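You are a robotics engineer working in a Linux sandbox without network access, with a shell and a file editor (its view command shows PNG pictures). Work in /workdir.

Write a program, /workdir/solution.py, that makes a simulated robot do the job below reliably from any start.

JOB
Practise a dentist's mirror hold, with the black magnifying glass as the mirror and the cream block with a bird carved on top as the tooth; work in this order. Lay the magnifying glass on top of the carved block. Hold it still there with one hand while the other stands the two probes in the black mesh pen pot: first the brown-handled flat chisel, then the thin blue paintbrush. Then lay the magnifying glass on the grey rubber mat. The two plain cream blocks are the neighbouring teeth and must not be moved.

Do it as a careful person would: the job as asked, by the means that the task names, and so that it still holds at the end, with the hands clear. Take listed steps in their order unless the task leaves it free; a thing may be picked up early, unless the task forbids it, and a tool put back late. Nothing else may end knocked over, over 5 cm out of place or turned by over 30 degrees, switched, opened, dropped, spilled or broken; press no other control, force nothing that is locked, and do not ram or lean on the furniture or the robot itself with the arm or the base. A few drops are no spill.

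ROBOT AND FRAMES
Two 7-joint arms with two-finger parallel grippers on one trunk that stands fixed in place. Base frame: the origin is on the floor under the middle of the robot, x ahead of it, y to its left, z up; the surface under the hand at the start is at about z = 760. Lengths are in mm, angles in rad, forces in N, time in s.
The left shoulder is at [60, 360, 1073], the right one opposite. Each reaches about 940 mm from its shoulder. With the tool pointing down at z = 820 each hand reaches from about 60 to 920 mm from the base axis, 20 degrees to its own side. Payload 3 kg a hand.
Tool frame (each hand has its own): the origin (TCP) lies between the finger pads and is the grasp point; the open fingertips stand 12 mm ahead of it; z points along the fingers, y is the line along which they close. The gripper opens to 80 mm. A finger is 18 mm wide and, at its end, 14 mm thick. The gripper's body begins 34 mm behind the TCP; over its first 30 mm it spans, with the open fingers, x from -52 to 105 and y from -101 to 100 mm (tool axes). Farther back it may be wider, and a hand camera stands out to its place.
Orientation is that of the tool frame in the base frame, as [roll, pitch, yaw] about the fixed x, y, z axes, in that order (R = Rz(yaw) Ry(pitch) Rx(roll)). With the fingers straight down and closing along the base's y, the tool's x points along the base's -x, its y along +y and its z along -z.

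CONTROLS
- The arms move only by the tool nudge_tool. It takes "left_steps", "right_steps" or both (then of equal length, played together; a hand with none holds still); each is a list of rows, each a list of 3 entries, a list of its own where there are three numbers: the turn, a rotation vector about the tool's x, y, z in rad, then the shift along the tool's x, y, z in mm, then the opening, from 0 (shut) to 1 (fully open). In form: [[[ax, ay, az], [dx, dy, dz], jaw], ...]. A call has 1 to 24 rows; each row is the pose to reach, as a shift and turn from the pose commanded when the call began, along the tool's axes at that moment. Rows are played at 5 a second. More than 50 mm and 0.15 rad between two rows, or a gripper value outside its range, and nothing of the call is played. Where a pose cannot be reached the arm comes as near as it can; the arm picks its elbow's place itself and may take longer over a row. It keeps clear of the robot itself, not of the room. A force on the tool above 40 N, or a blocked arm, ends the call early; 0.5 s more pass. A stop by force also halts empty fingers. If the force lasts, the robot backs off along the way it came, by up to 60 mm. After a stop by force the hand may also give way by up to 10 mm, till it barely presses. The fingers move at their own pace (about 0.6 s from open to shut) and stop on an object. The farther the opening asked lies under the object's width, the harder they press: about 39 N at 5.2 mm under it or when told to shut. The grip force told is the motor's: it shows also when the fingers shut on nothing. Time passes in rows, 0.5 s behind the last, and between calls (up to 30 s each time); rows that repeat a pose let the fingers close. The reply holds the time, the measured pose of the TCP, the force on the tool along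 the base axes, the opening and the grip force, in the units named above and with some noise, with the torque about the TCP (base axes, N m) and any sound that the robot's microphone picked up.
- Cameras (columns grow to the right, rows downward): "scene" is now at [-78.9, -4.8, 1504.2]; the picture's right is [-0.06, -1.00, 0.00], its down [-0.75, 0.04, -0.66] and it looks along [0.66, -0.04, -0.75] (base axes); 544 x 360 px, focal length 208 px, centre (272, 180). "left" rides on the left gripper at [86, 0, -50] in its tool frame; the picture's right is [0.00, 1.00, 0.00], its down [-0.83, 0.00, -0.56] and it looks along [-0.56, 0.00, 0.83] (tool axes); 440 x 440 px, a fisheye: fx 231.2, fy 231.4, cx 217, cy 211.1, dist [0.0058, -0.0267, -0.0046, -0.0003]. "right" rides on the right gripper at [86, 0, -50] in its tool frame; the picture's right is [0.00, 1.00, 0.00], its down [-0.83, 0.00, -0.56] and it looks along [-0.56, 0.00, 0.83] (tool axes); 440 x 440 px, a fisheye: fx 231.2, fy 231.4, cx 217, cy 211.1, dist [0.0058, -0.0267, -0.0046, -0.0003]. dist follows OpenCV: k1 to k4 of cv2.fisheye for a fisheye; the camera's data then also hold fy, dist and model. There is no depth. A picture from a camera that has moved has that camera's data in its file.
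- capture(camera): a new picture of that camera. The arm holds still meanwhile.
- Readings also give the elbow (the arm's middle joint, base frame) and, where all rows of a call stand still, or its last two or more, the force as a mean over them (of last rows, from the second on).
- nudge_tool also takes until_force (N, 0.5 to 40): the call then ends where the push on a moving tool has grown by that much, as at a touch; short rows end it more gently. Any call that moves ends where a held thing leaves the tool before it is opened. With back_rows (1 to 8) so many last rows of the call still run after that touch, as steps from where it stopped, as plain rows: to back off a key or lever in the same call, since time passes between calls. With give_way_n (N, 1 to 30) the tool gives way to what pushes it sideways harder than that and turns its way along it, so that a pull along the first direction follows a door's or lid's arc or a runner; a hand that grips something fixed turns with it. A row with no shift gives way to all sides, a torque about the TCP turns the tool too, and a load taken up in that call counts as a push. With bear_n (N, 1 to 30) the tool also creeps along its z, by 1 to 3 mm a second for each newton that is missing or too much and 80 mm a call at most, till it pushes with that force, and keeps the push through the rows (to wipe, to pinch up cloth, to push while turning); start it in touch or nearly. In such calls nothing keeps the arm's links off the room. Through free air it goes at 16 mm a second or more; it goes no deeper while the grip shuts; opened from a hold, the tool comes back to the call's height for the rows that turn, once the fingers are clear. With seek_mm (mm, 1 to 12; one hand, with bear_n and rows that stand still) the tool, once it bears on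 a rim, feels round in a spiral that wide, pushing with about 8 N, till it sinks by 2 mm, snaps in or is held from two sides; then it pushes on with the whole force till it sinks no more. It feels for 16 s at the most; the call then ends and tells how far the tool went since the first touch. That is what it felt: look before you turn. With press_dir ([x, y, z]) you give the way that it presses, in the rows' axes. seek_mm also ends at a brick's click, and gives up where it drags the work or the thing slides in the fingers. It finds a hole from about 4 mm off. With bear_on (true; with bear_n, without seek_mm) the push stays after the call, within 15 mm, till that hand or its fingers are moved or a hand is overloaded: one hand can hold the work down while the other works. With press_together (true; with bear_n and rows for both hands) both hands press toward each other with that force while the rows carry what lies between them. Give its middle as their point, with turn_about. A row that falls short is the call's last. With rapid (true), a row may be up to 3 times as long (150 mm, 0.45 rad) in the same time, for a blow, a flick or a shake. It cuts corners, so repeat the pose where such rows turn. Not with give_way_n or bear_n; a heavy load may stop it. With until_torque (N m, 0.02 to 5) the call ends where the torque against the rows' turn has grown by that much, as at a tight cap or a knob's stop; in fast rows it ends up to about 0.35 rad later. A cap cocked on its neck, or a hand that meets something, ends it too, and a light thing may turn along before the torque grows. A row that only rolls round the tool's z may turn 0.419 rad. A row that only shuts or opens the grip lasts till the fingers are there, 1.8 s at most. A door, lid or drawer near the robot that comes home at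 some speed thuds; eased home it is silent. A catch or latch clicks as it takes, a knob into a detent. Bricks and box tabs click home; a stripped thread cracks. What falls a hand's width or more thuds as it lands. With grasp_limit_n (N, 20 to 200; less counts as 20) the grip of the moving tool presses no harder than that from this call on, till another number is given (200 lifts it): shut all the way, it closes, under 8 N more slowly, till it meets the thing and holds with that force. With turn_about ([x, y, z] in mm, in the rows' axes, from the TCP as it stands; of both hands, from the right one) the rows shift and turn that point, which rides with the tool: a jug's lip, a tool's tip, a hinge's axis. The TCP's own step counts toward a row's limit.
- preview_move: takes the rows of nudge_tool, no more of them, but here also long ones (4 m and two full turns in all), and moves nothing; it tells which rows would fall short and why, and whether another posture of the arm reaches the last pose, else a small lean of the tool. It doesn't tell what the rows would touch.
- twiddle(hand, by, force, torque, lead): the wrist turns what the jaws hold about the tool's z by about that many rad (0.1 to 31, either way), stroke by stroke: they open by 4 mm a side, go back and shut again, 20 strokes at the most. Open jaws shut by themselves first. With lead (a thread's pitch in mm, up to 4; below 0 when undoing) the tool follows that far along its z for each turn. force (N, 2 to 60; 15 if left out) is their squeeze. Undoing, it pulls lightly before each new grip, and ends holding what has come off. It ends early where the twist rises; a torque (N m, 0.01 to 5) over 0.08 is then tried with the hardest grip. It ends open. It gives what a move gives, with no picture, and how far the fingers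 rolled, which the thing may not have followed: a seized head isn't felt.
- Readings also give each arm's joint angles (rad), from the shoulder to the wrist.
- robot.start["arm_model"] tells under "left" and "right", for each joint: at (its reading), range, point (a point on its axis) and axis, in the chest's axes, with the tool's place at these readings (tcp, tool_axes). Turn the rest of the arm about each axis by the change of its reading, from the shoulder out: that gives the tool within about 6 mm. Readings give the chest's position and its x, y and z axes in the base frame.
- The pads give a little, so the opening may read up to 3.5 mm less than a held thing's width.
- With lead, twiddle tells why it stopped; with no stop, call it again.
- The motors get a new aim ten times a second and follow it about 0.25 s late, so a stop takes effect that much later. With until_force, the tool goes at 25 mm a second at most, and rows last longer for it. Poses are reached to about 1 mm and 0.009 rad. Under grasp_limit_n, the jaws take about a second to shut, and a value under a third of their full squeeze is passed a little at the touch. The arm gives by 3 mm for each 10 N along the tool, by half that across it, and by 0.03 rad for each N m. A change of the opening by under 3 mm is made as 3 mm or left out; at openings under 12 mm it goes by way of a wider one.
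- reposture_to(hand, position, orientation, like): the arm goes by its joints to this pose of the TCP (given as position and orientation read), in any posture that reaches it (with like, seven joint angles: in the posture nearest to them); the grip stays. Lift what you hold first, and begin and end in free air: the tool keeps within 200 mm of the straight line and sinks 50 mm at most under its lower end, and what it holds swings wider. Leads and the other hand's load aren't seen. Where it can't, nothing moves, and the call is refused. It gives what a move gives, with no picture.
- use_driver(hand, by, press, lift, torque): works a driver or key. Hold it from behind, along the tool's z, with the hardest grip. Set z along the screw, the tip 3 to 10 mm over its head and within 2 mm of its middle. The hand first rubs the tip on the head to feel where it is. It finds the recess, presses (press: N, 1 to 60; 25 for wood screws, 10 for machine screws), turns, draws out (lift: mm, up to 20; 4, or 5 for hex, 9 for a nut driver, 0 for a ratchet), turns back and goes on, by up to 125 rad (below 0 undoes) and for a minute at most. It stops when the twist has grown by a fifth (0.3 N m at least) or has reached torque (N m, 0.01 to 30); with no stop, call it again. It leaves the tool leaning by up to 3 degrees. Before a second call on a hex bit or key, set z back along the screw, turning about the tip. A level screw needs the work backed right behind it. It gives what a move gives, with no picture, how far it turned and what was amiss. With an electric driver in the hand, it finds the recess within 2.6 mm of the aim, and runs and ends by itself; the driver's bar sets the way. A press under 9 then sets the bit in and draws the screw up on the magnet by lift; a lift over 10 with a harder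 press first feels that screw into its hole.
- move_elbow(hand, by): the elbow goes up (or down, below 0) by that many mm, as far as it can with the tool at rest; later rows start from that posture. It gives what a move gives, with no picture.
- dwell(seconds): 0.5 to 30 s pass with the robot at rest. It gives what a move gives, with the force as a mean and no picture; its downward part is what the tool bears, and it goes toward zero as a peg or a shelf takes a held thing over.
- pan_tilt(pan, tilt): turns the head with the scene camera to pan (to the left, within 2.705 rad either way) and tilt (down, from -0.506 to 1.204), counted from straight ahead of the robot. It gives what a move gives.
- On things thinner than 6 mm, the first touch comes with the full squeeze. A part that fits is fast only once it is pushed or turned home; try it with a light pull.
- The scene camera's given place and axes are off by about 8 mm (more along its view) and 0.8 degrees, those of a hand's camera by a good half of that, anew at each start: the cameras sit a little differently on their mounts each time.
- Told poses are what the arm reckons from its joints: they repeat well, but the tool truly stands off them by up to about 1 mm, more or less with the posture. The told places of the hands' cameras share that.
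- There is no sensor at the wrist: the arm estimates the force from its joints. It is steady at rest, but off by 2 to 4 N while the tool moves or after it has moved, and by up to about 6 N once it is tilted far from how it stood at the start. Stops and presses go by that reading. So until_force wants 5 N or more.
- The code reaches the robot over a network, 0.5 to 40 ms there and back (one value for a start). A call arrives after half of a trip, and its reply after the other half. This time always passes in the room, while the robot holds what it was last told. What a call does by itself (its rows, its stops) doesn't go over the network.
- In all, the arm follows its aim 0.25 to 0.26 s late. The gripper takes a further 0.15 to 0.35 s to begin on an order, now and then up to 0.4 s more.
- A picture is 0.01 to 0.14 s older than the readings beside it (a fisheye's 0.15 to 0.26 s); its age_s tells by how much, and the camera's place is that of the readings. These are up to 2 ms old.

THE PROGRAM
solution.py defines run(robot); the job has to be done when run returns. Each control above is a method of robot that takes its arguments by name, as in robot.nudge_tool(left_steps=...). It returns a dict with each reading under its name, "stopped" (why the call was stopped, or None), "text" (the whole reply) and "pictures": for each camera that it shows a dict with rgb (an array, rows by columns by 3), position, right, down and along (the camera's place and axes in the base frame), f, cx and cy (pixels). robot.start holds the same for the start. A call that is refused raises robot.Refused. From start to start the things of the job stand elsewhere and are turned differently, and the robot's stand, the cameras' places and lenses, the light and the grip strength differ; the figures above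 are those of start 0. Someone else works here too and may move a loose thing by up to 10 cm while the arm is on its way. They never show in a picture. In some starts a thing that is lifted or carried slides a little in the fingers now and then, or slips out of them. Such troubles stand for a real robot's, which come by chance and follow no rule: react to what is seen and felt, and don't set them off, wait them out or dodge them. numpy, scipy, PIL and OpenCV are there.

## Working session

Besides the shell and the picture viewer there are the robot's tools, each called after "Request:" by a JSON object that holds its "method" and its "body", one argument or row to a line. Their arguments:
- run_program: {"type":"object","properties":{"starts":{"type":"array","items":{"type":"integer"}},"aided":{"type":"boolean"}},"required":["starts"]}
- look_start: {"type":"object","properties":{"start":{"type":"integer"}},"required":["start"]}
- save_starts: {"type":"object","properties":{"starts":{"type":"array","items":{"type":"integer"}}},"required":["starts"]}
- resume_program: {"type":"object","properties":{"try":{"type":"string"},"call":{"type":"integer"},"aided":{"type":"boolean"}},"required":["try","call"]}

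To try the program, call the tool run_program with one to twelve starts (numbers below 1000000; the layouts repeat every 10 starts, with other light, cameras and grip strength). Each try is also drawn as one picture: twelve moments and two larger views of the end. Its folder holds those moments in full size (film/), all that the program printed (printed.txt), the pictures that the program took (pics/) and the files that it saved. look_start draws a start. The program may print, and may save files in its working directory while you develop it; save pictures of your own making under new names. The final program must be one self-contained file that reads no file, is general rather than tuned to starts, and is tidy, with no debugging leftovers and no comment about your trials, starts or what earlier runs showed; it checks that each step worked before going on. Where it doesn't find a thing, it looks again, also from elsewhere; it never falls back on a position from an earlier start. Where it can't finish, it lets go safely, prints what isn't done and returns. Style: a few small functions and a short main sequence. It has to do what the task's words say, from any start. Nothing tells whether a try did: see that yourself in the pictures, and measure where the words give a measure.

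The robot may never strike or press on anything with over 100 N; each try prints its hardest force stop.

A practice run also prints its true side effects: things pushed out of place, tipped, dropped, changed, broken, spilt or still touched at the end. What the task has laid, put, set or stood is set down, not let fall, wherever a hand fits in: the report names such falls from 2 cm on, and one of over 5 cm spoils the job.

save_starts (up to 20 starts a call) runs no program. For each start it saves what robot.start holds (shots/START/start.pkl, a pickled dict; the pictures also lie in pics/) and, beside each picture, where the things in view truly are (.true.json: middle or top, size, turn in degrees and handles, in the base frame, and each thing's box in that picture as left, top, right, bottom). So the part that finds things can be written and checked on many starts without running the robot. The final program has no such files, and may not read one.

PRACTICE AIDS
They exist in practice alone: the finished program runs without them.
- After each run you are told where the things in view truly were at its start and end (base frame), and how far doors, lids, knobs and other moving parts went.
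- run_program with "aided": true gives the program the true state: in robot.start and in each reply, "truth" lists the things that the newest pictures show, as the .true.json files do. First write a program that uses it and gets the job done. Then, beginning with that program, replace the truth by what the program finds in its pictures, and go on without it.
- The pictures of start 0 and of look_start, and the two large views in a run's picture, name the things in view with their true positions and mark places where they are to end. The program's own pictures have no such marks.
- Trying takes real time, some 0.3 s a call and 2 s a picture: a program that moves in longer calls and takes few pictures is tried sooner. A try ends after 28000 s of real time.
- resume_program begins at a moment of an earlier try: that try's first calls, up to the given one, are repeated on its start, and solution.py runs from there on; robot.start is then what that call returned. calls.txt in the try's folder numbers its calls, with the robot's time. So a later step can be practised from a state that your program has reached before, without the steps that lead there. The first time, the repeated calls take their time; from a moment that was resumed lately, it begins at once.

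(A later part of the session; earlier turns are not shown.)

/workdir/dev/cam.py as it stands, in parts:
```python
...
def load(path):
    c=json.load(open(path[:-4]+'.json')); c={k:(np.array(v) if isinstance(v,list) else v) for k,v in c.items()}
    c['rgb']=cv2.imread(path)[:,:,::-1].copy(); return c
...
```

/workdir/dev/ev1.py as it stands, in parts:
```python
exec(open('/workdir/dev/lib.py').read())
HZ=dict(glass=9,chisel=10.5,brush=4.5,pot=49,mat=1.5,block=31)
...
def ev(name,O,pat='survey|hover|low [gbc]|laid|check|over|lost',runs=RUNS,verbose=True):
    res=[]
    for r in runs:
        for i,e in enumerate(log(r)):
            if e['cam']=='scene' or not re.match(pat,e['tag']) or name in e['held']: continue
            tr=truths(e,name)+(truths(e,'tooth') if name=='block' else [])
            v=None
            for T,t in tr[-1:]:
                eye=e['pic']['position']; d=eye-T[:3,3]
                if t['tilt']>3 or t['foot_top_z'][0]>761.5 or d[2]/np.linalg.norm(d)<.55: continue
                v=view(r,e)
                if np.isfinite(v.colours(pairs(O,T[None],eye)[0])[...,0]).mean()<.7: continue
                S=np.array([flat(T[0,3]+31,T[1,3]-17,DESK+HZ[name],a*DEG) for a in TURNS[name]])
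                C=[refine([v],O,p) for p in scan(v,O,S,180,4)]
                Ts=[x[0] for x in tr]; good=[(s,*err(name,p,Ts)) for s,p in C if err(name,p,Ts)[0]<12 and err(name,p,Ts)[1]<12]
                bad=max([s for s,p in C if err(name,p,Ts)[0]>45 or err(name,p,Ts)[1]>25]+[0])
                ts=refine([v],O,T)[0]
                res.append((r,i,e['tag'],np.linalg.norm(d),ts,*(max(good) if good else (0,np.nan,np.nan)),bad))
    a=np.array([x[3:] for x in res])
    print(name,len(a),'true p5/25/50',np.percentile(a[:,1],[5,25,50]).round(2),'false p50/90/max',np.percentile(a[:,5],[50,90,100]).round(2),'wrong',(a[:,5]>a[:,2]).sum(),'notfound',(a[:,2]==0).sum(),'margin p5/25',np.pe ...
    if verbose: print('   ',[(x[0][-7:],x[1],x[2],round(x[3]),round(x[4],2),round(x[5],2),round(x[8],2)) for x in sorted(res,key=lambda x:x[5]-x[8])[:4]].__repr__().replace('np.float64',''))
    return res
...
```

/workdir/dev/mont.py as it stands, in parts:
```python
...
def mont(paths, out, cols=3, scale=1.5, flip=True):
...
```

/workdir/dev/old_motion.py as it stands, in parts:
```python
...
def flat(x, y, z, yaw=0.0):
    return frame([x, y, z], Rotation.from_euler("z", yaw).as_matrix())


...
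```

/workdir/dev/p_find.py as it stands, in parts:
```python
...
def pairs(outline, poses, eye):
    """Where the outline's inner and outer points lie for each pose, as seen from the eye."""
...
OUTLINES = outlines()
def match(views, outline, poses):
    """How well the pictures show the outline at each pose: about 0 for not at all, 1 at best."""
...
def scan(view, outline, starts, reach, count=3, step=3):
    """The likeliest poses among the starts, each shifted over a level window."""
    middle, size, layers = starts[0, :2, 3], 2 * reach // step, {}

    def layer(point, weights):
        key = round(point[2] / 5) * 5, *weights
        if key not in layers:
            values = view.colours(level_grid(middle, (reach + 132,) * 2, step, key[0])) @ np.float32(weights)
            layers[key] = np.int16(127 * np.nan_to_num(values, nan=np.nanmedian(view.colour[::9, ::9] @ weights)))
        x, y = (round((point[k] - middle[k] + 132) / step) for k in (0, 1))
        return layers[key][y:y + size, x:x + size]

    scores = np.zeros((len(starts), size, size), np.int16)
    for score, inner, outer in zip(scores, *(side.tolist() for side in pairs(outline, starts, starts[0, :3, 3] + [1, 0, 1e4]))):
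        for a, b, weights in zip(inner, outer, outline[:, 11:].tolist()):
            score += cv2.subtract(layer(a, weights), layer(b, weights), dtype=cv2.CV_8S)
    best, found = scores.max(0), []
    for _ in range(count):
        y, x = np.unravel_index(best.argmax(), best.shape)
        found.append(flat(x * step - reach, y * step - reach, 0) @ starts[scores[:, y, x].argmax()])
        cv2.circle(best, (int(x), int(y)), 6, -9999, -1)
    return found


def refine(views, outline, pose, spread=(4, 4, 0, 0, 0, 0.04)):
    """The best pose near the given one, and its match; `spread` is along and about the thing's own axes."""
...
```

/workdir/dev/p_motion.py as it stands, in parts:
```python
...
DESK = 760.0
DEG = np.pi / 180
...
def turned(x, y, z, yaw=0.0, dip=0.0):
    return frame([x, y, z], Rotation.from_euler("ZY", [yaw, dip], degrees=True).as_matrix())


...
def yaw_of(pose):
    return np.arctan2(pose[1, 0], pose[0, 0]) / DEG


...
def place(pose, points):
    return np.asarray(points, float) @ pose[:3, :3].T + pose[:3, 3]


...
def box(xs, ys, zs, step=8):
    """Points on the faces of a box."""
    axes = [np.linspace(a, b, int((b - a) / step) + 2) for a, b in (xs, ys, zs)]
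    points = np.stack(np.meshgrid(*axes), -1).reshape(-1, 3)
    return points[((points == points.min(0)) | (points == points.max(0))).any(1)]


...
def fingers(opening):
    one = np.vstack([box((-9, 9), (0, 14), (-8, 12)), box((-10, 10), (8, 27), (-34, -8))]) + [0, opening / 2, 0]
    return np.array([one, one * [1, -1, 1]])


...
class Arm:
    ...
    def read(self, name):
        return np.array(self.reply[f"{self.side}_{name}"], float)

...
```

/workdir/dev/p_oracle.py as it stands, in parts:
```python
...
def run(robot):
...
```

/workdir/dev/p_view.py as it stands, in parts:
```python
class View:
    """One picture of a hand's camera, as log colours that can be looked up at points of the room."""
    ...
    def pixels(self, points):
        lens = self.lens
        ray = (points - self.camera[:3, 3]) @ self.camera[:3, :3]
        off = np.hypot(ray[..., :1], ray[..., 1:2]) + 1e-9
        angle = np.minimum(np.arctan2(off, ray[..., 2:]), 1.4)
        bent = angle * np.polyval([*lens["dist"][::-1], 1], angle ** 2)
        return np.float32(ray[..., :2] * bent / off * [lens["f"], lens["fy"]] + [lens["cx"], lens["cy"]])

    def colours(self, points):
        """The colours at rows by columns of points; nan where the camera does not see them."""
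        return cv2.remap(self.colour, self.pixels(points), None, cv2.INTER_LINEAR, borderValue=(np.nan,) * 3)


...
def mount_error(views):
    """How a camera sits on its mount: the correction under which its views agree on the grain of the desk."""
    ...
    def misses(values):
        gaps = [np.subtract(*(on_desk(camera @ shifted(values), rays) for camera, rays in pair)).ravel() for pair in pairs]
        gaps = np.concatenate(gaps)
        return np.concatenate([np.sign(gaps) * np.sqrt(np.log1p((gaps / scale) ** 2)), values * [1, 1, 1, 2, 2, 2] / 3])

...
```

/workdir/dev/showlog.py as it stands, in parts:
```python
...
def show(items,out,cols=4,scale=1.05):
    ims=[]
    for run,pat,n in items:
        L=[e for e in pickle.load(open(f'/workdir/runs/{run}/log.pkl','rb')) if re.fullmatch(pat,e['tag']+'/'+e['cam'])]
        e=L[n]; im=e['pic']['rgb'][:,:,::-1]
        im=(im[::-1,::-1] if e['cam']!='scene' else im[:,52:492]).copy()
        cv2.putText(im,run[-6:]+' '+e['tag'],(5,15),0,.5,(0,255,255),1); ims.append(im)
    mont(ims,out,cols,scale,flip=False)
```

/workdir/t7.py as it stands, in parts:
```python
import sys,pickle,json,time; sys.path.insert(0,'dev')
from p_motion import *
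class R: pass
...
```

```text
truly, at the start (base frame, mm): magnifying glass middle [420.0, -435.0, 769.0], turned 112.0 degrees; carved bird block middle [570.0, -79.0, 791.0], turned -112.0 degrees; flat chisel middle [609.0, 71.0, 771.0], turned -25.0 degrees; pen pot middle [333.0, 322.0, 809.0], turned 128.0 degrees; art brush middle [465.0, 34.0, 765.0], turned -79.0 degrees; rubber carving mat middle [617.0, -302.0, 761.0], turned 103.0 degrees; plain basswood block middle [644.0, 204.0, 791.0], turned 135.0 degrees; plain basswood block middle [745.0, -141.0, 791.0], turned -102.0 degrees; source knob middle [732.0, -489.0, 822.0], turned to 0.0 degrees (shut 0.0, open 70.0); volume knob middle [735.0, -545.0, 822.0], turned to 0.0 degrees (shut 0.0, open 270.0); eraser middle [780.0, -330.0, 766.0], turned -70.0 degrees
truly, at the end (base frame, mm): magnifying glass middle [613.0, -299.0, 772.0], turned -33.0 degrees; carved bird block middle [568.0, -80.0, 791.0], turned -115.0 degrees; flat chisel middle [315.0, 326.0, 836.0], turned -7.0 degrees; pen pot middle [332.0, 322.0, 809.0], turned 128.0 degrees; art brush middle [307.0, 306.0, 857.0], turned -162.0 degrees; rubber carving mat middle [617.0, -302.0, 761.0], turned 103.0 degrees; plain basswood block middle [644.0, 204.0, 791.0], turned 135.0 degrees; plain basswood block middle [745.0, -141.0, 791.0], turned -102.0 degrees; sanding block middle [615.0, 385.0, 775.0], turned -10.0 degrees; wide gouge middle [590.0, 555.0, 776.0], turned -88.0 degrees; source knob middle [732.0, -489.0, 822.0], turned to 0.0 degrees (shut 0.0, open 70.0); narrow gouge middle [632.0, 555.0, 776.0], turned -92.0 degrees; tool tray middle [635.0, 555.0, 771.0], turned -90.0 degrees; volume knob middle [735.0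, -545.0, 822.0], turned to 0.0 degrees (shut 0.0, open 270.0); amplifier middle [750.0, -500.0, 787.0], turned -90.0 degrees; speaker plug middle [777.0, -552.0, 826.0], turned -90.0 degrees
truly, parts that move: source knob turns from 0 (shut) to 70 (open) degrees: 0 at the start, 0 to 0 on the way, 0 at the end; volume knob turns from 0 (shut) to 270 (open) degrees: 0 at the start, 0 to 0 on the way, 0 at the end; control key slides from 0 (shut) to 3 (open) mm: -0 at the start, -0 to -0 on the way, -0 at the end; function key slides from 0 (shut) to 3 (open) mm: -0 at the start, -0 to -0 on the way, -0 at the end; alt key slides from 0 (shut) to 3 (open) mm: -0 at the start, -0 to -0 on the way, -0 at the end; shift key slides from 0 (shut) to 3 (open) mm: -0 at the start, -0 to -0 on the way, -0 at the end; caps lock key slides from 0 (shut) to 3 (open) mm: -0 at the start, -0 to -0 on the way, -0 at the end; amplifier power switch turns from -22 (shut) to 22 (open) degrees: -22 at the start, -22 to -22 on the way, -22 at the end
take right ['glass'] True t 42.1 w 16.6 plan [ 0.9 30.   0. ]
put right ['tooth'] True t 59.5 w 79.9 plan [ 0.4 30.   0. ]
take right ['glass'] True t 77.5 w 24.4 plan [ 0.5 30.   0. ]
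take left ['chisel'] True t 93.7 w 20.7 plan [11.7  6.7  0.8]
put left ['pot'] True t 117.4 w 79.5 plan [ 4.7 17.9  1.5]
   moved chisel seek:chisel::250 [328. 323. 841.] [314.0, 325.0, 837.0] -4.0 76
take left ['brush'] True t 138.2 w 7.8 plan [ 5.7 23.8  4.7]
put left ['pot'] True t 163.8 w 79.9 plan [ 6.9 13.1  1.5]
   moved brush seek:brush::250 [344. 322. 876.] [307.0, 306.0, 857.0] -162.0 79
take right ['glass'] True t 190.8 w 17.0 plan [ 0.1 30.   0. ]
put right ['mat'] True t 211.4 w 79.9 plan [ 0.6 30.   0. ]
DONE
............................................................................................................................................................................................................................................................................................................................................................................................................................................................................................................................................................................................................................................................................................................................................................................................................................................................................................................................................................................................................................................................................................................................................................................................................................................................................................................................................................................................................................................................................................................................................................

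start 15: the program ran to its end; ended at 254 s after 221 calls; force stops 0; side effects: none; picture: runs/012_start15/film.png
truly, at the start (base frame, mm): magnifying glass middle [427.0, -354.0, 769.0], turned -117.0 degrees; carved bird block middle [531.0, -91.0, 791.0], turned -103.0 degrees; flat chisel middle [609.0, 71.0, 771.0], turned -25.0 degrees; pen pot middle [428.0, 444.0, 809.0], turned -79.0 degrees; art brush middle [374.0, 70.0, 765.0], turned 79.0 degrees; rubber carving mat middle [630.0, -285.0, 761.0], turned -87.0 degrees; plain basswood block middle [683.0, 190.0, 791.0], turned -47.0 degrees; plain basswood block middle [730.0, -125.0, 791.0], turned -172.0 degrees; sanding block middle [615.0, 385.0, 775.0], turned -10.0 degrees; alt key middle [840.0, 322.0, 776.0], slid to -0.0 (shut 0.0, open 3.0); function key middle [827.0, 342.0, 776.0], slid to -0.0 (shut 0.0, open 3.0); amplifier power switch middle [729.0, -439.0, 823.0], turned to -22.0 degrees (shut -22.0, open 22.0); control key middle [815.0, 362.0, 776.0], slid to -0.0 (shut 0.0, open 3.0); space bar middle [879.0, 262.0, 776.0], slid to -0.0 (shut 0.0, open 3.0); letter z key middle [852.0, 338.0, 778.0], slid to -0.0 (shut 0.0, open 3.0); letter x key middle [863.0, 322.0, 778.0], slid to -0.0 (shut 0.0, open 3.0)
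truly, at the end (base frame, mm): magnifying glass middle [627.0, -282.0, 772.0], turned -42.0 degrees; carved bird block middle [531.0, -91.0, 791.0], turned -103.0 degrees; flat chisel middle [424.0, 443.0, 828.0], turned 36.0 degrees; pen pot middle [428.0, 444.0, 809.0], turned -79.0 degrees; art brush middle [413.0, 417.0, 859.0], turned -142.0 degrees; rubber carving mat middle [630.0, -285.0, 761.0], turned -87.0 degrees; plain basswood block middle [683.0, 190.0, 791.0], turned -47.0 degrees; plain basswood block middle [730.0, -125.0, 791.0], turned -172.0 degrees; sanding block middle [615.0, 385.0, 775.0], turned -10.0 degrees; wide gouge middle [590.0, 555.0, 776.0], turned -88.0 degrees; source knob middle [732.0, -489.0, 822.0], turned to 0.0 degrees (shut 0.0, open 70.0); narrow gouge middle [632.0, 555.0, 776.0], turned -92.0 degrees; tool tray middle [635.0, 555.0, 771.0], turned -90.0 degrees; volume knob middle [735.0, -545.0, 822.0], turned to 0.0 degrees (shut 0.0, open 270.0); amplifier middle [750.0, -500.0, 787.0], turned -90.0 degrees; speaker plug middle [777.0, -552.0, 826.0], turned -90.0 degrees
truly, parts that move: alt key slides from 0 (shut) to 3 (open) mm: -0 at the start, -0 to -0 on the way, -0 at the end; function key slides from 0 (shut) to 3 (open) mm: -0 at the start, -0 to -0 on the way, -0 at the end; amplifier power switch turns from -22 (shut) to 22 (open) degrees: -22 at the start, -22 to -22 on the way, -22 at the end; control key slides from 0 (shut) to 3 (open) mm: -0 at the start, -0 to -0 on the way, -0 at the end; space bar slides from 0 (shut) to 3 (open) mm: -0 at the start, -0 to -0 on the way, -0 at the end; letter z key slides from 0 (shut) to 3 (open) mm: -0 at the start, -0 to -0 on the way, -0 at the end; letter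 x key slides from 0 (shut) to 3 (open) mm: -0 at the start, -0 to -0 on the way, -0 at the end; source knob turns from 0 (shut) to 70 (open) degrees: 0 at the start, 0 to 0 on the way, 0 at the end
   moved glass take:glass::6 [ 427. -354.  769.] [392.0, -310.0, 769.0] -114.0 0
take right ['glass'] False t 39.1 w 80.0 plan [ 2.1 30.   0. ]
take right ['glass'] True t 62.1 w 17.1 plan [ 3.3 30.   2.4]
put right ['tooth'] True t 83.3 w 80.0 plan [ 0.9 30.   0. ]
take right ['glass'] True t 103.2 w 24.5 plan [ 0.9 30.   0. ]
take left ['chisel'] True t 119.1 w 20.8 plan [ 4.2 17.1  0.6]
put left ['pot'] True t 143.2 w 79.7 plan [ 4.4 18.7  1.5]
   moved chisel seek:chisel::250 [423. 442. 839.] [425.0, 442.0, 828.0] 37.0 57
take left ['brush'] True t 165.6 w 7.1 plan [ 0.9 30.   0. ]
put left ['pot'] True t 194.0 w 79.7 plan [9.2 7.5 0. ]
   moved brush seek:brush::250 [426. 417. 875.] [413.0, 417.0, 859.0] -142.0 56
take right ['glass'] True t 222.2 w 17.1 plan [ 0.8 30.   0. ]
put right ['mat'] True t 243.7 w 80.0 plan [ 1.9 21.7  0. ]
DONE
................................................................................................................................................................................................................................................................................................................................................................................................................................................................................................................................................................................................................................................................................................................................................................................................................................................................................................................................................................................................................................................................................................................................................................................................................................................................................................................................................................................................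............................................................................................................................................................

start 16: the program ran to its end; ended at 231 s after 203 calls; force stops 0; side effects: none; picture: runs/012_start16/film.png
truly, at the start (base frame, mm): magnifying glass middle [274.0, -140.0, 769.0], turned 123.0 degrees; carved bird block middle [465.0, -59.0, 791.0], turned -145.0 degrees; flat chisel middle [509.0, 71.0, 771.0], turned -25.0 degrees; pen pot middle [359.0, 316.0, 809.0], turned 73.0 degrees; art brush middle [362.0, 131.0, 765.0], turned -80.0 degrees; rubber carving mat middle [530.0, -285.0, 761.0], turned -87.0 degrees; plain basswood block middle [680.0, 50.0, 791.0], turned -90.0 degrees; plain basswood block middle [639.0, -133.0, 791.0], turned 49.0 degrees; function key middle [727.0, 342.0, 776.0], slid to -0.0 (shut 0.0, open 3.0); control key middle [715.0, 362.0, 776.0], slid to -0.0 (shut 0.0, open 3.0); alt key middle [740.0, 322.0, 776.0], slid to -0.0 (shut 0.0, open 3.0); sanding block middle [515.0, 385.0, 775.0], turned -10.0 degrees; shift key middle [736.0, 364.0, 778.0], slid to -0.0 (shut 0.0, open 3.0); letter z key middle [752.0, 338.0, 778.0], slid to -0.0 (shut 0.0, open 3.0); letter x key middle [763.0, 322.0, 778.0], slid to -0.0 (shut 0.0, open 3.0); letter c key middle [773.0, 306.0, 778.0], slid to -0.0 (shut 0.0, open 3.0)
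truly, at the end (base frame, mm): magnifying glass middle [527.0, -282.0, 772.0], turned -42.0 degrees; carved bird block middle [465.0, -59.0, 791.0], turned -145.0 degrees; flat chisel middle [356.0, 314.0, 828.0], turned 25.0 degrees; pen pot middle [359.0, 316.0, 809.0], turned 74.0 degrees; art brush middle [328.0, 317.0, 859.0], turned -159.0 degrees; rubber carving mat middle [530.0, -285.0, 761.0], turned -87.0 degrees; plain basswood block middle [680.0, 50.0, 791.0], turned -90.0 degrees; plain basswood block middle [639.0, -133.0, 791.0], turned 49.0 degrees; sanding block middle [515.0, 385.0, 775.0], turned -10.0 degrees; source knob middle [632.0, -489.0, 822.0], turned to 0.0 degrees (shut 0.0, open 70.0); volume knob middle [635.0, -545.0, 822.0], turned to 0.0 degrees (shut 0.0, open 270.0); wide gouge middle [490.0, 555.0, 776.0], turned -88.0 degrees; narrow gouge middle [532.0, 555.0, 776.0], turned -92.0 degrees; amplifier middle [650.0, -500.0, 787.0], turned -90.0 degrees; speaker plug middle [677.0, -552.0, 826.0], turned -90.0 degrees; tool tray middle [535.0, 555.0, 771.0], turned -90.0 degrees
truly, parts that move: function key slides from 0 (shut) to 3 (open) mm: -0 at the start, -0 to -0 on the way, -0 at the end; control key slides from 0 (shut) to 3 (open) mm: -0 at the start, -0 to -0 on the way, -0 at the end; alt key slides from 0 (shut) to 3 (open) mm: -0 at the start, -0 to -0 on the way, -0 at the end; shift key slides from 0 (shut) to 3 (open) mm: -0 at the start, -0 to -0 on the way, -0 at the end; letter z key slides from 0 (shut) to 3 (open) mm: -0 at the start, -0 to -0 on the way, -0 at the end; letter x key slides from 0 (shut) to 3 (open) mm: -0 at the start, -0 to -0 on the way, -0 at the end; letter c key slides from 0 (shut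) to 3 (open) mm: -0 at the start, -0 to -0 on the way, -0 at the end; source knob turns from 0 (shut) to 70 (open) degrees: 0 at the start, 0 to 0 on the way, 0 at the end
take right ['glass'] True t 43.8 w 16.8 plan [ 4.4 27.4  1. ]
put right ['tooth'] True t 60.8 w 79.7 plan [ 0.3 30.   0. ]
take right ['glass'] True t 82.3 w 24.5 plan [ 0.5 30.   0. ]
take left ['chisel'] True t 99.8 w 20.6 plan [ 2.8 27.5  0.6]
   slid chisel put:chisel:pot:110 [ 1.9  0.  -3.5] 6.0
put left ['pot'] True t 123.6 w 79.7 plan [ 4.4 18.5  1.5]
   moved chisel seek:chisel::250 [353. 314. 839.] [356.0, 314.0, 828.0] 24.0 57
take left ['brush'] True t 145.1 w 7.0 plan [ 0.6 30.   0. ]
put left ['pot'] True t 170.7 w 79.7 plan [8.9 7.5 0. ]
   moved brush seek:brush::250 [336. 328. 876.] [328.0, 317.0, 859.0] -159.0 62
take right ['glass'] True t 194.6 w 16.8 plan [ 0.1 30.   0. ]
put right ['mat'] True t 216.0 w 79.9 plan [ 0.7 30.   0. ]
DONE
.....................................................................................................................................................................................................................................................................................................................................................................................................................................................................................................................................................................................................................................................................................................................................................................................................................................................................................................................................................................................................................................................................................................................................................................................................................................................................................................................................................................................................................................................................................................................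.......................................

start 17: the program ran to its end; ended at 222 s after 204 calls; force stops 0; side effects: none; picture: runs/012_start17/film.png
truly, at the start (base frame, mm): magnifying glass middle [350.0, -445.0, 769.0], turned -72.0 degrees; carved bird block middle [526.0, -181.0, 791.0], turned -171.0 degrees; flat chisel middle [559.0, 71.0, 771.0], turned -25.0 degrees; pen pot middle [411.0, 263.0, 809.0], turned 100.0 degrees; art brush middle [383.0, 23.0, 765.0], turned -53.0 degrees; rubber carving mat middle [585.0, -321.0, 761.0], turned -178.0 degrees; plain basswood block middle [730.0, 50.0, 791.0], turned -90.0 degrees; plain basswood block middle [693.0, -122.0, 791.0], turned 112.0 degrees; source knob middle [682.0, -489.0, 822.0], turned to 0.0 degrees (shut 0.0, open 70.0); volume knob middle [685.0, -545.0, 822.0], turned to 0.0 degrees (shut 0.0, open 270.0); speaker plug middle [727.0, -553.0, 826.0], turned -90.0 degrees; amplifier middle [700.0, -500.0, 787.0], turned -90.0 degrees; eraser middle [730.0, -330.0, 766.0], turned -70.0 degrees
truly, at the end (base frame, mm): magnifying glass middle [582.0, -322.0, 772.0], turned 47.0 degrees; carved bird block middle [522.0, -180.0, 791.0], turned -175.0 degrees; flat chisel middle [408.0, 259.0, 828.0], turned 4.0 degrees; pen pot middle [411.0, 263.0, 809.0], turned 100.0 degrees; art brush middle [382.0, 271.0, 858.0], turned -178.0 degrees; rubber carving mat middle [585.0, -321.0, 761.0], turned -178.0 degrees; plain basswood block middle [730.0, 50.0, 791.0], turned -90.0 degrees; plain basswood block middle [693.0, -122.0, 791.0], turned 112.0 degrees; sanding block middle [565.0, 385.0, 775.0], turned -10.0 degrees; source knob middle [682.0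, -489.0, 822.0], turned to 0.0 degrees (shut 0.0, open 70.0); wide gouge middle [540.0, 555.0, 776.0], turned -88.0 degrees; narrow gouge middle [582.0, 555.0, 776.0], turned -92.0 degrees; volume knob middle [685.0, -545.0, 822.0], turned to 0.0 degrees (shut 0.0, open 270.0); tool tray middle [585.0, 555.0, 771.0], turned -90.0 degrees; amplifier middle [700.0, -500.0, 787.0], turned -90.0 degrees; eraser middle [730.0, -330.0, 766.0], turned -70.0 degrees
truly, parts that move: source knob turns from 0 (shut) to 70 (open) degrees: 0 at the start, 0 to 0 on the way, 0 at the end; volume knob turns from 0 (shut) to 270 (open) degrees: 0 at the start, 0 to 0 on the way, 0 at the end; control key slides from 0 (shut) to 3 (open) mm: -0 at the start, -0 to -0 on the way, -0 at the end; function key slides from 0 (shut) to 3 (open) mm: -0 at the start, -0 to -0 on the way, -0 at the end; alt key slides from 0 (shut) to 3 (open) mm: -0 at the start, -0 to -0 on the way, -0 at the end; shift key slides from 0 (shut) to 3 (open) mm: -0 at the start, -0 to -0 on the way, -0 at the end; letter z key slides from 0 (shut) to 3 (open) mm: -0 at the start, -0 to -0 on the way, -0 at the end; letter x key slides from 0 (shut) to 3 (open) mm: -0 at the start, -0 to -0 on the way, -0 at the end
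take right ['glass'] True t 41.1 w 16.6 plan [ 5.1 30.   1.8]
put right ['tooth'] True t 62.0 w 79.8 plan [ 0.6 30.   0. ]
take right ['glass'] True t 77.6 w 24.4 plan [ 0.5 30.   0. ]
take left ['chisel'] True t 94.1 w 20.5 plan [ 1.3 30.   0. ]
put left ['pot'] True t 117.3 w 79.6 plan [ 4.2 18.6  1.5]
   moved chisel seek:chisel::250 [406. 263. 838.] [407.0, 261.0, 828.0] 1.0 57
take left ['brush'] True t 138.5 w 6.8 plan [ 0.3 30.   0. ]
put left ['pot'] True t 165.5 w 80.1 plan [8.7 9.9 1.5]
   moved brush seek:brush::250 [402. 283. 876.] [382.0, 271.0, 858.0] -178.0 55
take right ['glass'] True t 191.8 w 16.9 plan [ 0.1 30.   0. ]
put right ['mat'] True t 210.9 w 79.8 plan [ 5.6 17.3  2.8]
DONE
............................................................................................................................................................................................................................................................................................................................................................................................................................................................................................................................................................................................................................................................................................................................................................................................................................................................................................................................................................................................................................................................................................................................................................................................................................................................................................................................................................................................................................................................................................................................................................

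start 18: the program ran to its end; ended at 226 s after 204 calls; force stops 0; side effects: none; picture: runs/012_start18/film.png
truly, at the start (base frame, mm): magnifying glass middle [378.0, -320.0, 769.0], turned -16.0 degrees; carved bird block middle [641.0, -78.0, 791.0], turned -174.0 degrees; flat chisel middle [609.0, 121.0, 771.0], turned -25.0 degrees; pen pot middle [414.0, 483.0, 809.0], turned -172.0 degrees; art brush middle [323.0, 183.0, 765.0], turned 106.0 degrees; rubber carving mat middle [623.0, -277.0, 761.0], turned -90.0 degrees; plain basswood block middle [780.0, 100.0, 791.0], turned -90.0 degrees; plain basswood block middle [761.0, -111.0, 791.0], turned 85.0 degrees; sanding block middle [615.0, 435.0, 775.0], turned -10.0 degrees; amplifier power switch middle [729.0, -389.0, 823.0], turned to -22.0 degrees (shut -22.0, open 22.0); alt key middle [840.0, 372.0, 776.0], slid to -0.0 (shut 0.0, open 3.0); function key middle [827.0, 392.0, 776.0], slid to -0.0 (shut 0.0, open 3.0); control key middle [815.0, 412.0, 776.0], slid to -0.0 (shut 0.0, open 3.0); space bar middle [879.0, 311.0, 776.0], slid to -0.0 (shut 0.0, open 3.0); letter x key middle [863.0, 372.0, 778.0], slid to -0.0 (shut 0.0, open 3.0); letter z key middle [852.0, 388.0, 778.0], slid to -0.0 (shut 0.0, open 3.0)
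truly, at the end (base frame, mm): magnifying glass middle [621.0, -276.0, 772.0], turned -46.0 degrees; carved bird block middle [640.0, -77.0, 791.0], turned -175.0 degrees; flat chisel middle [412.0, 480.0, 828.0], turned 27.0 degrees; pen pot middle [414.0, 483.0, 809.0], turned -172.0 degrees; art brush middle [383.0, 483.0, 859.0], turned -157.0 degrees; rubber carving mat middle [623.0, -277.0, 761.0], turned -90.0 degrees; plain basswood block middle [780.0, 100.0, 791.0], turned -90.0 degrees; plain basswood block middle [761.0, -111.0, 791.0], turned 85.0 degrees; sanding block middle [615.0, 435.0, 775.0], turned -10.0 degrees; source knob middle [732.0, -439.0, 822.0], turned to 0.0 degrees (shut 0.0, open 70.0); volume knob middle [735.0, -495.0, 822.0], turned to 0.0 degrees (shut 0.0, open 270.0); wide gouge middle [590.0, 605.0, 776.0], turned -88.0 degrees; amplifier middle [750.0, -450.0, 787.0], turned -90.0 degrees; narrow gouge middle [632.0, 605.0, 776.0], turned -92.0 degrees; speaker plug middle [777.0, -503.0, 826.0], turned -90.0 degrees; tool tray middle [635.0, 605.0, 771.0], turned -90.0 degrees
truly, parts that move: amplifier power switch turns from -22 (shut) to 22 (open) degrees: -22 at the start, -22 to -22 on the way, -22 at the end; alt key slides from 0 (shut) to 3 (open) mm: -0 at the start, -0 to -0 on the way, -0 at the end; function key slides from 0 (shut) to 3 (open) mm: -0 at the start, -0 to -0 on the way, -0 at the end; control key slides from 0 (shut) to 3 (open) mm: -0 at the start, -0 to -0 on the way, -0 at the end; space bar slides from 0 (shut) to 3 (open) mm: -0 at the start, -0 to -0 on the way, -0 at the end; letter x key slides from 0 (shut) to 3 (open) mm: -0 at the start, -0 to -0 on the way, -0 at the end; letter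 z key slides from 0 (shut) to 3 (open) mm: -0 at the start, -0 to -0 on the way, -0 at the end; shift key slides from 0 (shut) to 3 (open) mm: -0 at the start, -0 to -0 on the way, -0 at the end
take right ['glass'] True t 39.6 w 16.8 plan [ 3.9 30.   1.8]
put right ['tooth'] True t 58.1 w 80.0 plan [ 0.6 30.   0. ]
take right ['glass'] True t 72.7 w 24.6 plan [ 0.5 29.7  0. ]
take left ['chisel'] True t 89.3 w 20.7 plan [ 1.1 30.   0. ]
put left ['pot'] True t 112.2 w 79.6 plan [ 4.4 18.3  1.5]
   moved chisel seek:chisel::250 [409. 481. 839.] [411.0, 482.0, 828.0] 25.0 57
take left ['brush'] True t 135.5 w 6.6 plan [ 7.6 30.   2.5]
   slid brush carry:brush:pot: [ -0.1  -0.1 -16.9] 23.9
put left ['pot'] True t 165.7 w 80.0 plan [10.   6.4  0. ]
   moved brush seek:brush::250 [391. 495. 875.] [383.0, 483.0, 859.0] -157.0 57
take right ['glass'] True t 190.3 w 16.8 plan [ 0.2 30.   0. ]
put right ['mat'] True t 211.7 w 80.0 plan [ 0.6 30.   0. ]
DONE
..........................................................................................................................................................................................................................................................................................................................................................................................................................................................................................................................................................................................................................................................................................................................................................................................................................................................................................................................................................................................................................................................................................................................................................................................................................................................................................................................................................................................................................................................................................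..................................................................

start 19: the program ran to its end; ended at 226 s after 203 calls; force stops 0; side effects: none; picture: runs/012_start19/film.png
truly, at the start (base frame, mm): magnifying glass middle [359.0, -150.0, 769.0], turned 154.0 degrees; carved bird block middle [586.0, -150.0, 791.0], turned 165.0 degrees; flat chisel middle [559.0, 71.0, 771.0], turned -25.0 degrees; pen pot middle [329.0, 439.0, 809.0], turned 158.0 degrees; art brush middle [363.0, 56.0, 765.0], turned -117.0 degrees; rubber carving mat middle [554.0, -300.0, 761.0], turned 80.0 degrees; plain basswood block middle [730.0, 50.0, 791.0], turned -90.0 degrees; plain basswood block middle [710.0, -100.0, 791.0], turned -90.0 degrees; amplifier power switch middle [679.0, -439.0, 823.0], turned to -22.0 degrees (shut -22.0, open 22.0); eraser middle [730.0, -330.0, 766.0], turned -70.0 degrees; pencil middle [786.0, -220.0, 764.0], turned -87.0 degrees; source knob middle [682.0, -489.0, 822.0], turned to 0.0 degrees (shut 0.0, open 70.0); pencil middle [815.0, -220.0, 764.0], turned -92.0 degrees; pencil middle [844.0, -221.0, 764.0], turned -97.0 degrees; amplifier middle [700.0, -500.0, 787.0], turned -90.0 degrees; volume knob middle [685.0, -545.0, 822.0], turned to 0.0 degrees (shut 0.0, open 270.0)
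truly, at the end (base frame, mm): magnifying glass middle [551.0, -302.0, 772.0], turned 35.0 degrees; carved bird block middle [586.0, -150.0, 791.0], turned 165.0 degrees; flat chisel middle [309.0, 435.0, 837.0], turned 10.0 degrees; pen pot middle [328.0, 439.0, 809.0], turned 158.0 degrees; art brush middle [325.0, 410.0, 857.0], turned -104.0 degrees; rubber carving mat middle [554.0, -300.0, 761.0], turned 80.0 degrees; plain basswood block middle [730.0, 50.0, 791.0], turned -90.0 degrees; plain basswood block middle [710.0, -100.0, 791.0], turned -90.0 degrees; sanding block middle [565.0, 385.0, 775.0], turned -10.0 degrees; source knob middle [682.0, -489.0, 822.0], turned to 0.0 degrees (shut 0.0, open 70.0); wide gouge middle [540.0, 555.0, 776.0], turned -88.0 degrees; narrow gouge middle [582.0, 555.0, 776.0], turned -92.0 degrees; volume knob middle [685.0, -545.0, 822.0], turned to 0.0 degrees (shut 0.0, open 270.0); tool tray middle [585.0, 555.0, 771.0], turned -90.0 degrees; amplifier middle [700.0, -500.0, 787.0], turned -90.0 degrees; speaker plug middle [727.0, -552.0, 826.0], turned -90.0 degrees
truly, parts that move: amplifier power switch turns from -22 (shut) to 22 (open) degrees: -22 at the start, -22 to -22 on the way, -22 at the end; source knob turns from 0 (shut) to 70 (open) degrees: 0 at the start, 0 to 0 on the way, 0 at the end; volume knob turns from 0 (shut) to 270 (open) degrees: 0 at the start, 0 to 0 on the way, 0 at the end; control key slides from 0 (shut) to 3 (open) mm: -0 at the start, -0 to -0 on the way, -0 at the end; function key slides from 0 (shut) to 3 (open) mm: -0 at the start, -0 to -0 on the way, -0 at the end; alt key slides from 0 (shut) to 3 (open) mm: -0 at the start, -0 to -0 on the way, -0 at the end; shift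 key slides from 0 (shut) to 3 (open) mm: -0 at the start, -0 to -0 on the way, -0 at the end; letter z key slides from 0 (shut) to 3 (open) mm: -0 at the start, -0 to -0 on the way, -0 at the end
take right ['glass'] True t 44.8 w 16.7 plan [ 1. 30.  0.]
put right ['tooth'] True t 62.1 w 79.7 plan [ 0.3 30.   0. ]
take right ['glass'] True t 80.2 w 24.5 plan [ 0.5 30.   0. ]
take left ['chisel'] True t 96.4 w 20.5 plan [ 1.4 30.   0.4]
put left ['pot'] True t 120.6 w 79.6 plan [ 3.8 19.9  1.5]
   moved chisel seek:chisel::250 [324. 438. 838.] [310.0, 434.0, 837.0] 11.0 75
take left ['brush'] True t 144.3 w 6.7 plan [ 0.5 30.   0. ]
put left ['pot'] True t 170.0 w 79.9 plan [ 7.1 13.1  1.5]
   moved brush seek:brush::250 [344. 432. 876.] [325.0, 410.0, 857.0] -104.0 54
take right ['glass'] True t 197.2 w 16.7 plan [ 0.1 30.   0. ]
put right ['mat'] True t 216.1 w 79.7 plan [ 2.6 29.1  2.2]
DONE
....................................................................................................................................................................................................................................................................................................................................................................................................................................................................................................................................................................................................................................................................................................................................................................................................................................................................................................................................................................................................................................................................................................................................................................................................................................................................................................................................................................................................................................................................................................................................................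........
```

```bash
cd /workdir && for r in runs/012*; do echo $r; grep -v '^\.\.\.' $r/printed.txt | grep -v 'True' | grep -v 'moved .* seek' | cut -c1-160; done
```

```text
runs/012_start12
   slid chisel put:chisel:pot:110 [ 0.1  0.  -2.6] 3.3
   DROPPED the brush slipped from the fingers 148.9 [452.  71. 884.]
   DROPPED the brush slipped from the fingers 184.9 [445.  76. 835.]
   slid brush put:brush:pot:110 [-0.7  0.  -0.3] 22.1
put left ['pot'] False t 217.8 w 7.5 plan [ 7.4 12.6  1.5]
FAILED Failed('the left hand finds no clear pose within its reach')
runs/012_start13
DONE
runs/012_start14
DONE
runs/012_start15
   moved glass take:glass::6 [ 427. -354.  769.] [392.0, -310.0, 769.0] -114.0 0
take right ['glass'] False t 39.1 w 80.0 plan [ 2.1 30.   0. ]
DONE
runs/012_start16
   slid chisel put:chisel:pot:110 [ 1.9  0.  -3.5] 6.0
DONE
runs/012_start17
DONE
runs/012_start18
   slid brush carry:brush:pot: [ -0.1  -0.1 -16.9] 23.9
DONE
runs/012_start19
DONE
```

```bash
cd /workdir && cat > dev/lib.py <<'E'
import sys,pickle,re,time,glob,os
for f in ('p_motion','p_view','p_find','p_job'): exec(open(f'/workdir/dev/{f}.py').read())
sys.path.insert(0,'/workdir/dev'); from mont import mont
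KEY={'magnifying glass':'glass','carved bird block':'tooth','flat chisel':'chisel','pen pot':'pot','art brush':'brush','rubber carving mat':'mat','plain basswood block':'block'}
_L={}
def log(run):
    if run not in _L: _L.clear(); _L[run]=pickle.load(open(f'/workdir/runs/{run}/log.pkl','rb'))
    return _L[run]
def covers(e):
    return [place(e['pose'],p) for p in [*fingers(e['width'])] + [box((-20, 20), (y, y + 26), (-70, -39)) for y in range(-104, 104, 26)]]
_M={}
def mounts(run):
    f=f'/workdir/runs/{run}/mounts.pkl'
    if run not in _M:
        if not os.path.exists(f):
            pickle.dump({cam:mount_error([View(e['pic'],np.eye(4),covers(e)) for e in log(run) if e['cam']==cam and e['tag'].startswith('survey')][:4]) for cam in ('left','right')},open(f,'wb'))
        _M[run]=pickle.load(open(f,'rb'))
    return _M[run]
def view(run,e): return View(e['pic'],mounts(run)[e['cam']],covers(e))
def truepose(t,name,near=None):
    H=t['foot_top_z'][1]-t['foot_top_z'][0]; L,_,d=t['size']; dip=0
    if name=='glass': dip=min(t['tilt'],180-t['tilt'])
    elif name in('chisel','brush') and H>d+2.5:
        a=np.arange(0,80,.5); dip=t['tilt'] if name=='chisel' and abs(L*np.sin(t['tilt']*DEG)+.6*d*np.cos(t['tilt']*DEG)-H)<9 else a[np.argmin(np.abs(L*np.sin(a*DEG)+d*np.cos(a*DEG)*(1-.7*np.sin(a*DEG))-H))]
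        if name=='brush' and abs(t['tilt']-dip)<9 and dip>60: dip=t['tilt']
    C=[turned(*t['centre'],t['yaw'],s*dip) for s in (1,-1)]
    if near is None or dip>45: return C[name=='brush']
    return min(C,key=lambda c:np.abs(c[:3,0]-near[:3,0]).sum())
def truths(e,name): return [(truepose(t,name,e['pose']@e['held'] if e['holds']==name else None),t) for t in e['truth'] if KEY.get(t['name'])==name]
RUNS=['011_start10','011_start11']+[f'012_start{i}' for i in range(12,20)]
def draw(run,e,items=(),text=''):
    v=view(run,e); im=np.ascontiguousarray((255*(e['pic']['rgb'][:,:,::-1]/255.)**.75).astype('uint8'))
    for name,P,col in items:
        for x,y in v.pixels(pairs(OUTLINES[name],P[None],v.camera[:3,3])[1])[0]:
            if 0<=x<439 and 0<=y<439: im[round(y),round(x)]=col; im[int(y),int(x)+1]=col
    im=np.ascontiguousarray(im[::-1,::-1]); cv2.putText(im,run[-7:]+' '+e['tag']+' '+text,(3,14),0,.42,(0,255,255),1); return im
E
python - <<'E'
exec(open('/workdir/dev/lib.py').read())
for r in ('012_start14','012_start17','012_start18'):
    last=None
    for e in log(r):
        for T,t in truths(e,'tooth'):
            k=(t['centre'],t['yaw'])
            if last and k!=last[0]: print(r,last,'->',k,e['tag'],e['time'])
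            last=(k,e['tag'])
r='012_start12'; L=log(r)
for e in L[-9:]: print(e['tag'],e['time'],e['pose'][:3,3].round(),[(KEY[t['name']],t['centre'],t['yaw'],t['tilt'],t['foot_top_z']) for t in e['truth'] if KEY.get(t['name']) in('pot','brush')])
mont([draw(r,e) for e in L[-5:-1]],'v/a.png',4,1,flip=False)
E
```

```text
012_start14 (([570.0, -79.0, 791.0], -112.0), 'take:glass::0') -> ([568.0, -80.0, 791.0], -115.0) carry:glass:mat: 193.1
012_start17 (([526.0, -181.0, 791.0], -171.0), 'take:glass::0') -> ([522.0, -180.0, 791.0], -175.0) carry:glass:mat: 194.2
012_start18 (([641.0, -78.0, 791.0], -174.0), 'take:glass::0') -> ([640.0, -77.0, 791.0], -175.0) carry:glass:mat: 192.7
seek:brush::250 189.4 [460.  64. 930.] [('pot', [321.0, 378.0, 809.0], -92.0, 0, [760.0, 858.0]), ('brush', [445.0, 48.0, 765.0], 91.0, 36, [757.0, 772.0])]
seek:brush::330 193.0 [ 472.   48. 1009.] [('pot', [321.0, 378.0, 809.0], -92.0, 0, [760.0, 858.0]), ('brush', [445.0, 48.0, 765.0], 91.0, 36, [757.0, 772.0])]
take:brush::40 197.9 [444.  85. 879.] [('pot', [321.0, 378.0, 809.0], -92.0, 0, [760.0, 858.0]), ('brush', [445.0, 48.0, 765.0], 91.0, 36, [757.0, 772.0])]
take:brush::6 200.0 [444.  86. 816.] [('pot', [321.0, 378.0, 809.0], -92.0, 0, [760.0, 858.0]), ('brush', [445.0, 48.0, 765.0], 91.0, 36, [757.0, 772.0])]
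take:brush::0 202.9 [445.  86. 781.] [('pot', [321.0, 378.0, 809.0], -92.0, 0, [760.0, 858.0]), ('brush', [445.0, 48.0, 765.0], 91.0, 36, [757.0, 772.0])]
carry:brush:pot: 208.2 [444.  85. 835.] [('pot', [321.0, 378.0, 809.0], -92.0, 0, [760.0, 858.0]), ('brush', [445.0, 48.0, 824.0], 91.0, 36, [817.0, 832.0])]
put:brush:pot:110 217.8 [ 367.  402. 1039.] [('pot', [321.0, 378.0, 809.0], -92.0, 0, [760.0, 858.0]), ('brush', [362.0, 373.0, 1012.0], 80.0, 116, [914.0, 1111.0])]
seek:pot::250 223.9 [ 402.  378. 1014.] [('pot', [375.0, 383.0, 809.0], -101.0, 0, [760.0, 858.0]), ('brush', [425.0, 378.0, 979.0], -177.0, 57, [898.0, 1060.0])]
seek:pot::330 229.2 [ 388.  360. 1009.] [('pot', [375.0, 383.0, 809.0], -101.0, 0, [760.0, 858.0]), ('brush', [368.0, 391.0, 987.0], -58.0, 45, [956.0, 1018.0])]
```

View /workdir/v/a.png

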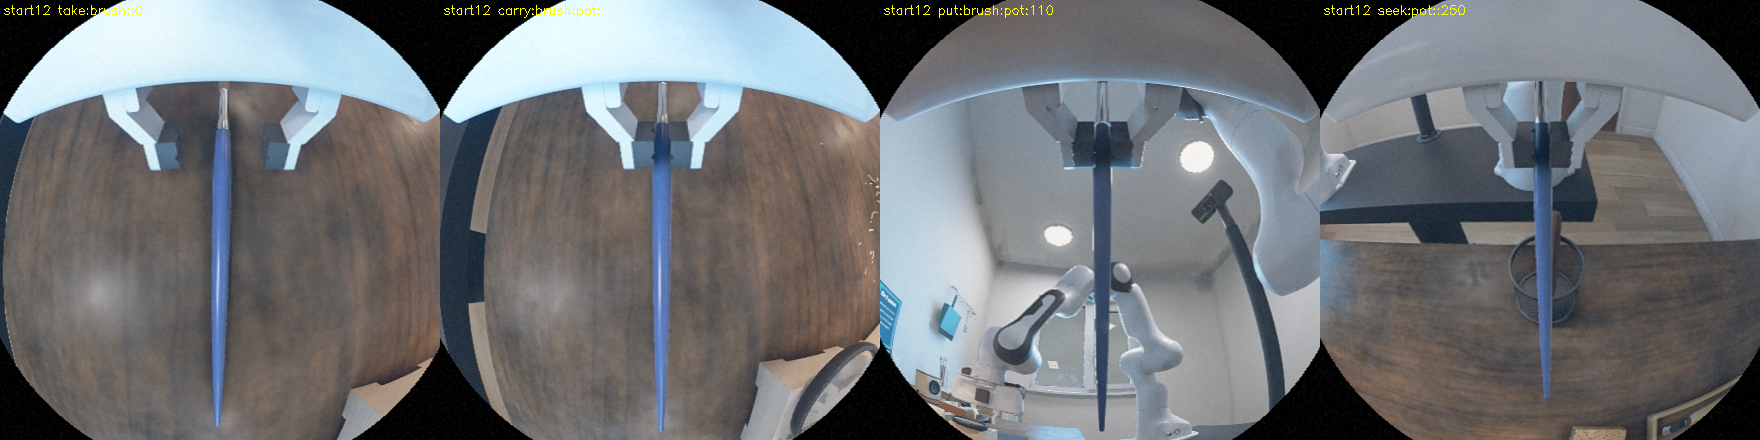

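```bash
cd /workdir && python - <<'E'
s=open('dev/p_view.py').read()
s=s.replace("values * [1, 1, 1, 2, 2, 2] / 3","values / 3")
open('dev/p_view.py','w').write(s)
s=open('dev/p_find.py').read()
s=s.replace("flat(x * step","turned(x * step")
open('dev/p_find.py','w').write(s)
E
cat > dev/ev1.py <<'E'
exec(open('/workdir/dev/lib.py').read())
HZ=dict(glass=9,chisel=10.5,brush=4.5,pot=49,mat=1.5,block=31)
TURNS=dict(glass=range(0,360,5),chisel=range(0,360,5),brush=range(0,360,3),pot=[0],mat=range(0,90,5),block=range(0,90,6))
def err(name,P,Ts):
    out=[]
    for T in Ts:
        a=yaw_of(P)-yaw_of(T); per=dict(pot=1e-6,mat=90,block=90).get(name,360)
        out.append((np.linalg.norm((P-T)[:2,3]),abs((a+per/2)%per-per/2)))
    return min(out)
def cases(name,O,pat='survey|take|seek|put|carry',runs=RUNS,steep=.55):
    for r in runs:
        for i,e in enumerate(log(r)):
            if not re.match(pat,e['tag']) or name==e['holds']: continue
            tr=truths(e,name)+(truths(e,'tooth') if name=='block' else [])
            for T,t in tr[-1:]:
                eye=e['pic']['position']; d=eye-T[:3,3]
                if abs(T[2,0])>.05 or t['foot_top_z'][0]>761.5 or t['foot_top_z'][1]>DESK+2*HZ[name]+8 or d[2]/np.linalg.norm(d)<steep: continue
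                v=view(r,e)
                if np.isfinite(v.colours(pairs(O,T[None],eye)[0])[...,0]).mean()<.7: continue
                yield r,i,e,v,T,[x[0] for x in tr],np.linalg.norm(d)
def ev(name,O,verbose=True,**kw):
    res=[];ims=[]
    for r,i,e,v,T,Ts,d in cases(name,O,**kw):
        S=np.array([turned(T[0,3]+31,T[1,3]-17,DESK+HZ[name],a) for a in TURNS[name]])
        C=[refine([v],O,p) for p in scan(v,O,S,180,5)]
        good=[(s,*err(name,p,Ts)) for s,p in C if err(name,p,Ts)[0]<12 and err(name,p,Ts)[1]<12]
        bad=max([(s,p) for s,p in C if err(name,p,Ts)[0]>45 or err(name,p,Ts)[1]>25]+[(0,T)],key=lambda x:x[0])
        ts,tp=refine([v],O,T)
        res.append((r,i,e['tag'],d,ts,*(max(good) if good else (0,np.nan,np.nan)),bad[0],tp,bad[1]))
    a=np.array([x[3:9] for x in res])
    print(name,len(a),'true p0/5/25/50',np.percentile(a[:,1],[0,5,25,50]).round(2),'false p50/90/max',np.percentile(a[:,5],[50,90,100]).round(2),'wrong',(a[:,5]>a[:,2]).sum(),'notfound',(a[:,2]==0).sum(),'margin p5/25',np.percentile(a[:,1]-a[:,5],[5,25]).round(2),'err',np.nanpercentile(a[:,3],[50,95]).round(1),np.nanpercentile(a[:,4],[50,95]).round(1),flush=True)
    if verbose:
        W=sorted(res,key=lambda x:x[5]-x[8])[:4]+sorted(res,key=lambda x:-x[8])[:2]+sorted(res,key=lambda x:x[4])[:2]
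        mont([draw(x[0],log(x[0])[x[1]],[(name,x[9],(0,255,0)),(name,x[10],(0,0,255))],f'{x[4]:.2f} {x[5]:.2f} bad {x[8]:.2f}') for x in W],f'v/ev_{name}.png',4,1,flip=False)
    return res
if __name__=='__main__':
    for n in sys.argv[1:]: ev(n,OUTLINES[n])
E
export OMP_NUM_THREADS=1; python -c "
exec(open('/workdir/dev/lib.py').read())
for r in RUNS: M=mounts(r); print(r,[(M[c][:3,3].round(1).tolist(),(Rotation.from_matrix(M[c][:3,:3]).as_rotvec()/DEG).round(1).tolist()) for c in M])"
(python dev/ev1.py glass pot mat block > v/o1.txt 2>&1 &) ; python dev/ev1.py chisel brush; sleep 8; cat v/o1.txt
```

```text
011_start10 [([-0.6, -0.7, 7.7], [0.0, 0.5, -0.1]), ([4.0, 4.0, -6.3], [0.3, -0.0, -0.4])]
011_start11 [([2.5, -1.1, -4.4], [-0.5, 0.1, -0.1]), ([1.5, 1.2, 2.3], [-0.2, -0.3, 0.0])]
012_start12 [([1.1, 2.5, -11.8], [-0.2, -0.3, 0.0]), ([1.7, -1.6, -2.8], [-0.3, 0.7, 0.3])]
012_start13 [([2.3, 4.6, -5.9], [-0.6, 0.2, 0.0]), ([3.3, 0.8, -1.1], [0.1, -0.0, -0.0])]
012_start14 [([0.8, 6.2, 2.9], [0.2, -0.3, -0.2]), ([-1.1, -0.9, -11.5], [0.0, -0.4, -0.3])]
012_start15 [([-1.4, -0.8, 3.7], [-0.6, 0.2, -0.6]), ([-2.2, -5.4, 9.2], [-0.1, -0.0, 0.1])]
012_start16 [([-2.5, 2.3, 3.6], [0.0, -0.2, 0.1]), ([0.1, 6.1, -7.0], [-0.2, 0.1, 0.3])]
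012_start17 [([3.2, -7.4, 4.1], [-0.5, -0.2, -0.8]), ([1.7, 1.7, -6.2], [-0.6, -0.0, 0.6])]
012_start18 [([-1.8, -0.6, -9.6], [0.1, 0.4, -0.1]), ([2.7, 3.8, -5.7], [-0.0, 0.3, -0.3])]
012_start19 [([2.3, -2.5, 2.5], [-0.1, 0.5, 0.1]), ([2.3, -1.2, -9.9], [-0.4, 0.0, 0.6])]
chisel 123 true p0/5/25/50 [0.42 0.46 0.54 0.62] false p50/90/max [0.45 0.55 0.68] wrong 7 notfound 2 margin p5/25 [0.01 0.08] err [2.2 5.4] [1.3 5.3]
brush 141 true p0/5/25/50 [0.6  0.62 0.68 0.72] false p50/90/max [0.51 0.65 0.7 ] wrong 0 notfound 0 margin p5/25 [0.1  0.15] err [1.5 5.1] [0.5 1.6]
glass 76 true p0/5/25/50 [0.39 0.47 0.56 0.62] false p50/90/max [0.43 0.53 0.68] wrong 1 notfound 1 margin p5/25 [0.04 0.12] err [3. 6.] [0.8 8.3]
pot 93 true p0/5/25/50 [0.34 0.37 0.44 0.47] false p50/90/max [0.25 0.33 0.46] wrong 3 notfound 1 margin p5/25 [0.06 0.17] err [2.  8.7] [0. 0.]
mat 112 true p0/5/25/50 [0.27 0.46 0.63 0.67] false p50/90/max [0.31 0.42 0.5 ] wrong 0 notfound 0 margin p5/25 [0.13 0.25] err [1.6 3.2] [0.3 1.2]
block 194 true p0/5/25/50 [0.03 0.15 0.26 0.35] false p50/90/max [0.25 0.31 0.41] wrong 24 notfound 15 margin p5/25 [-0.13  0.  ] err [3.4 7.8] [0.9 4.9]
```

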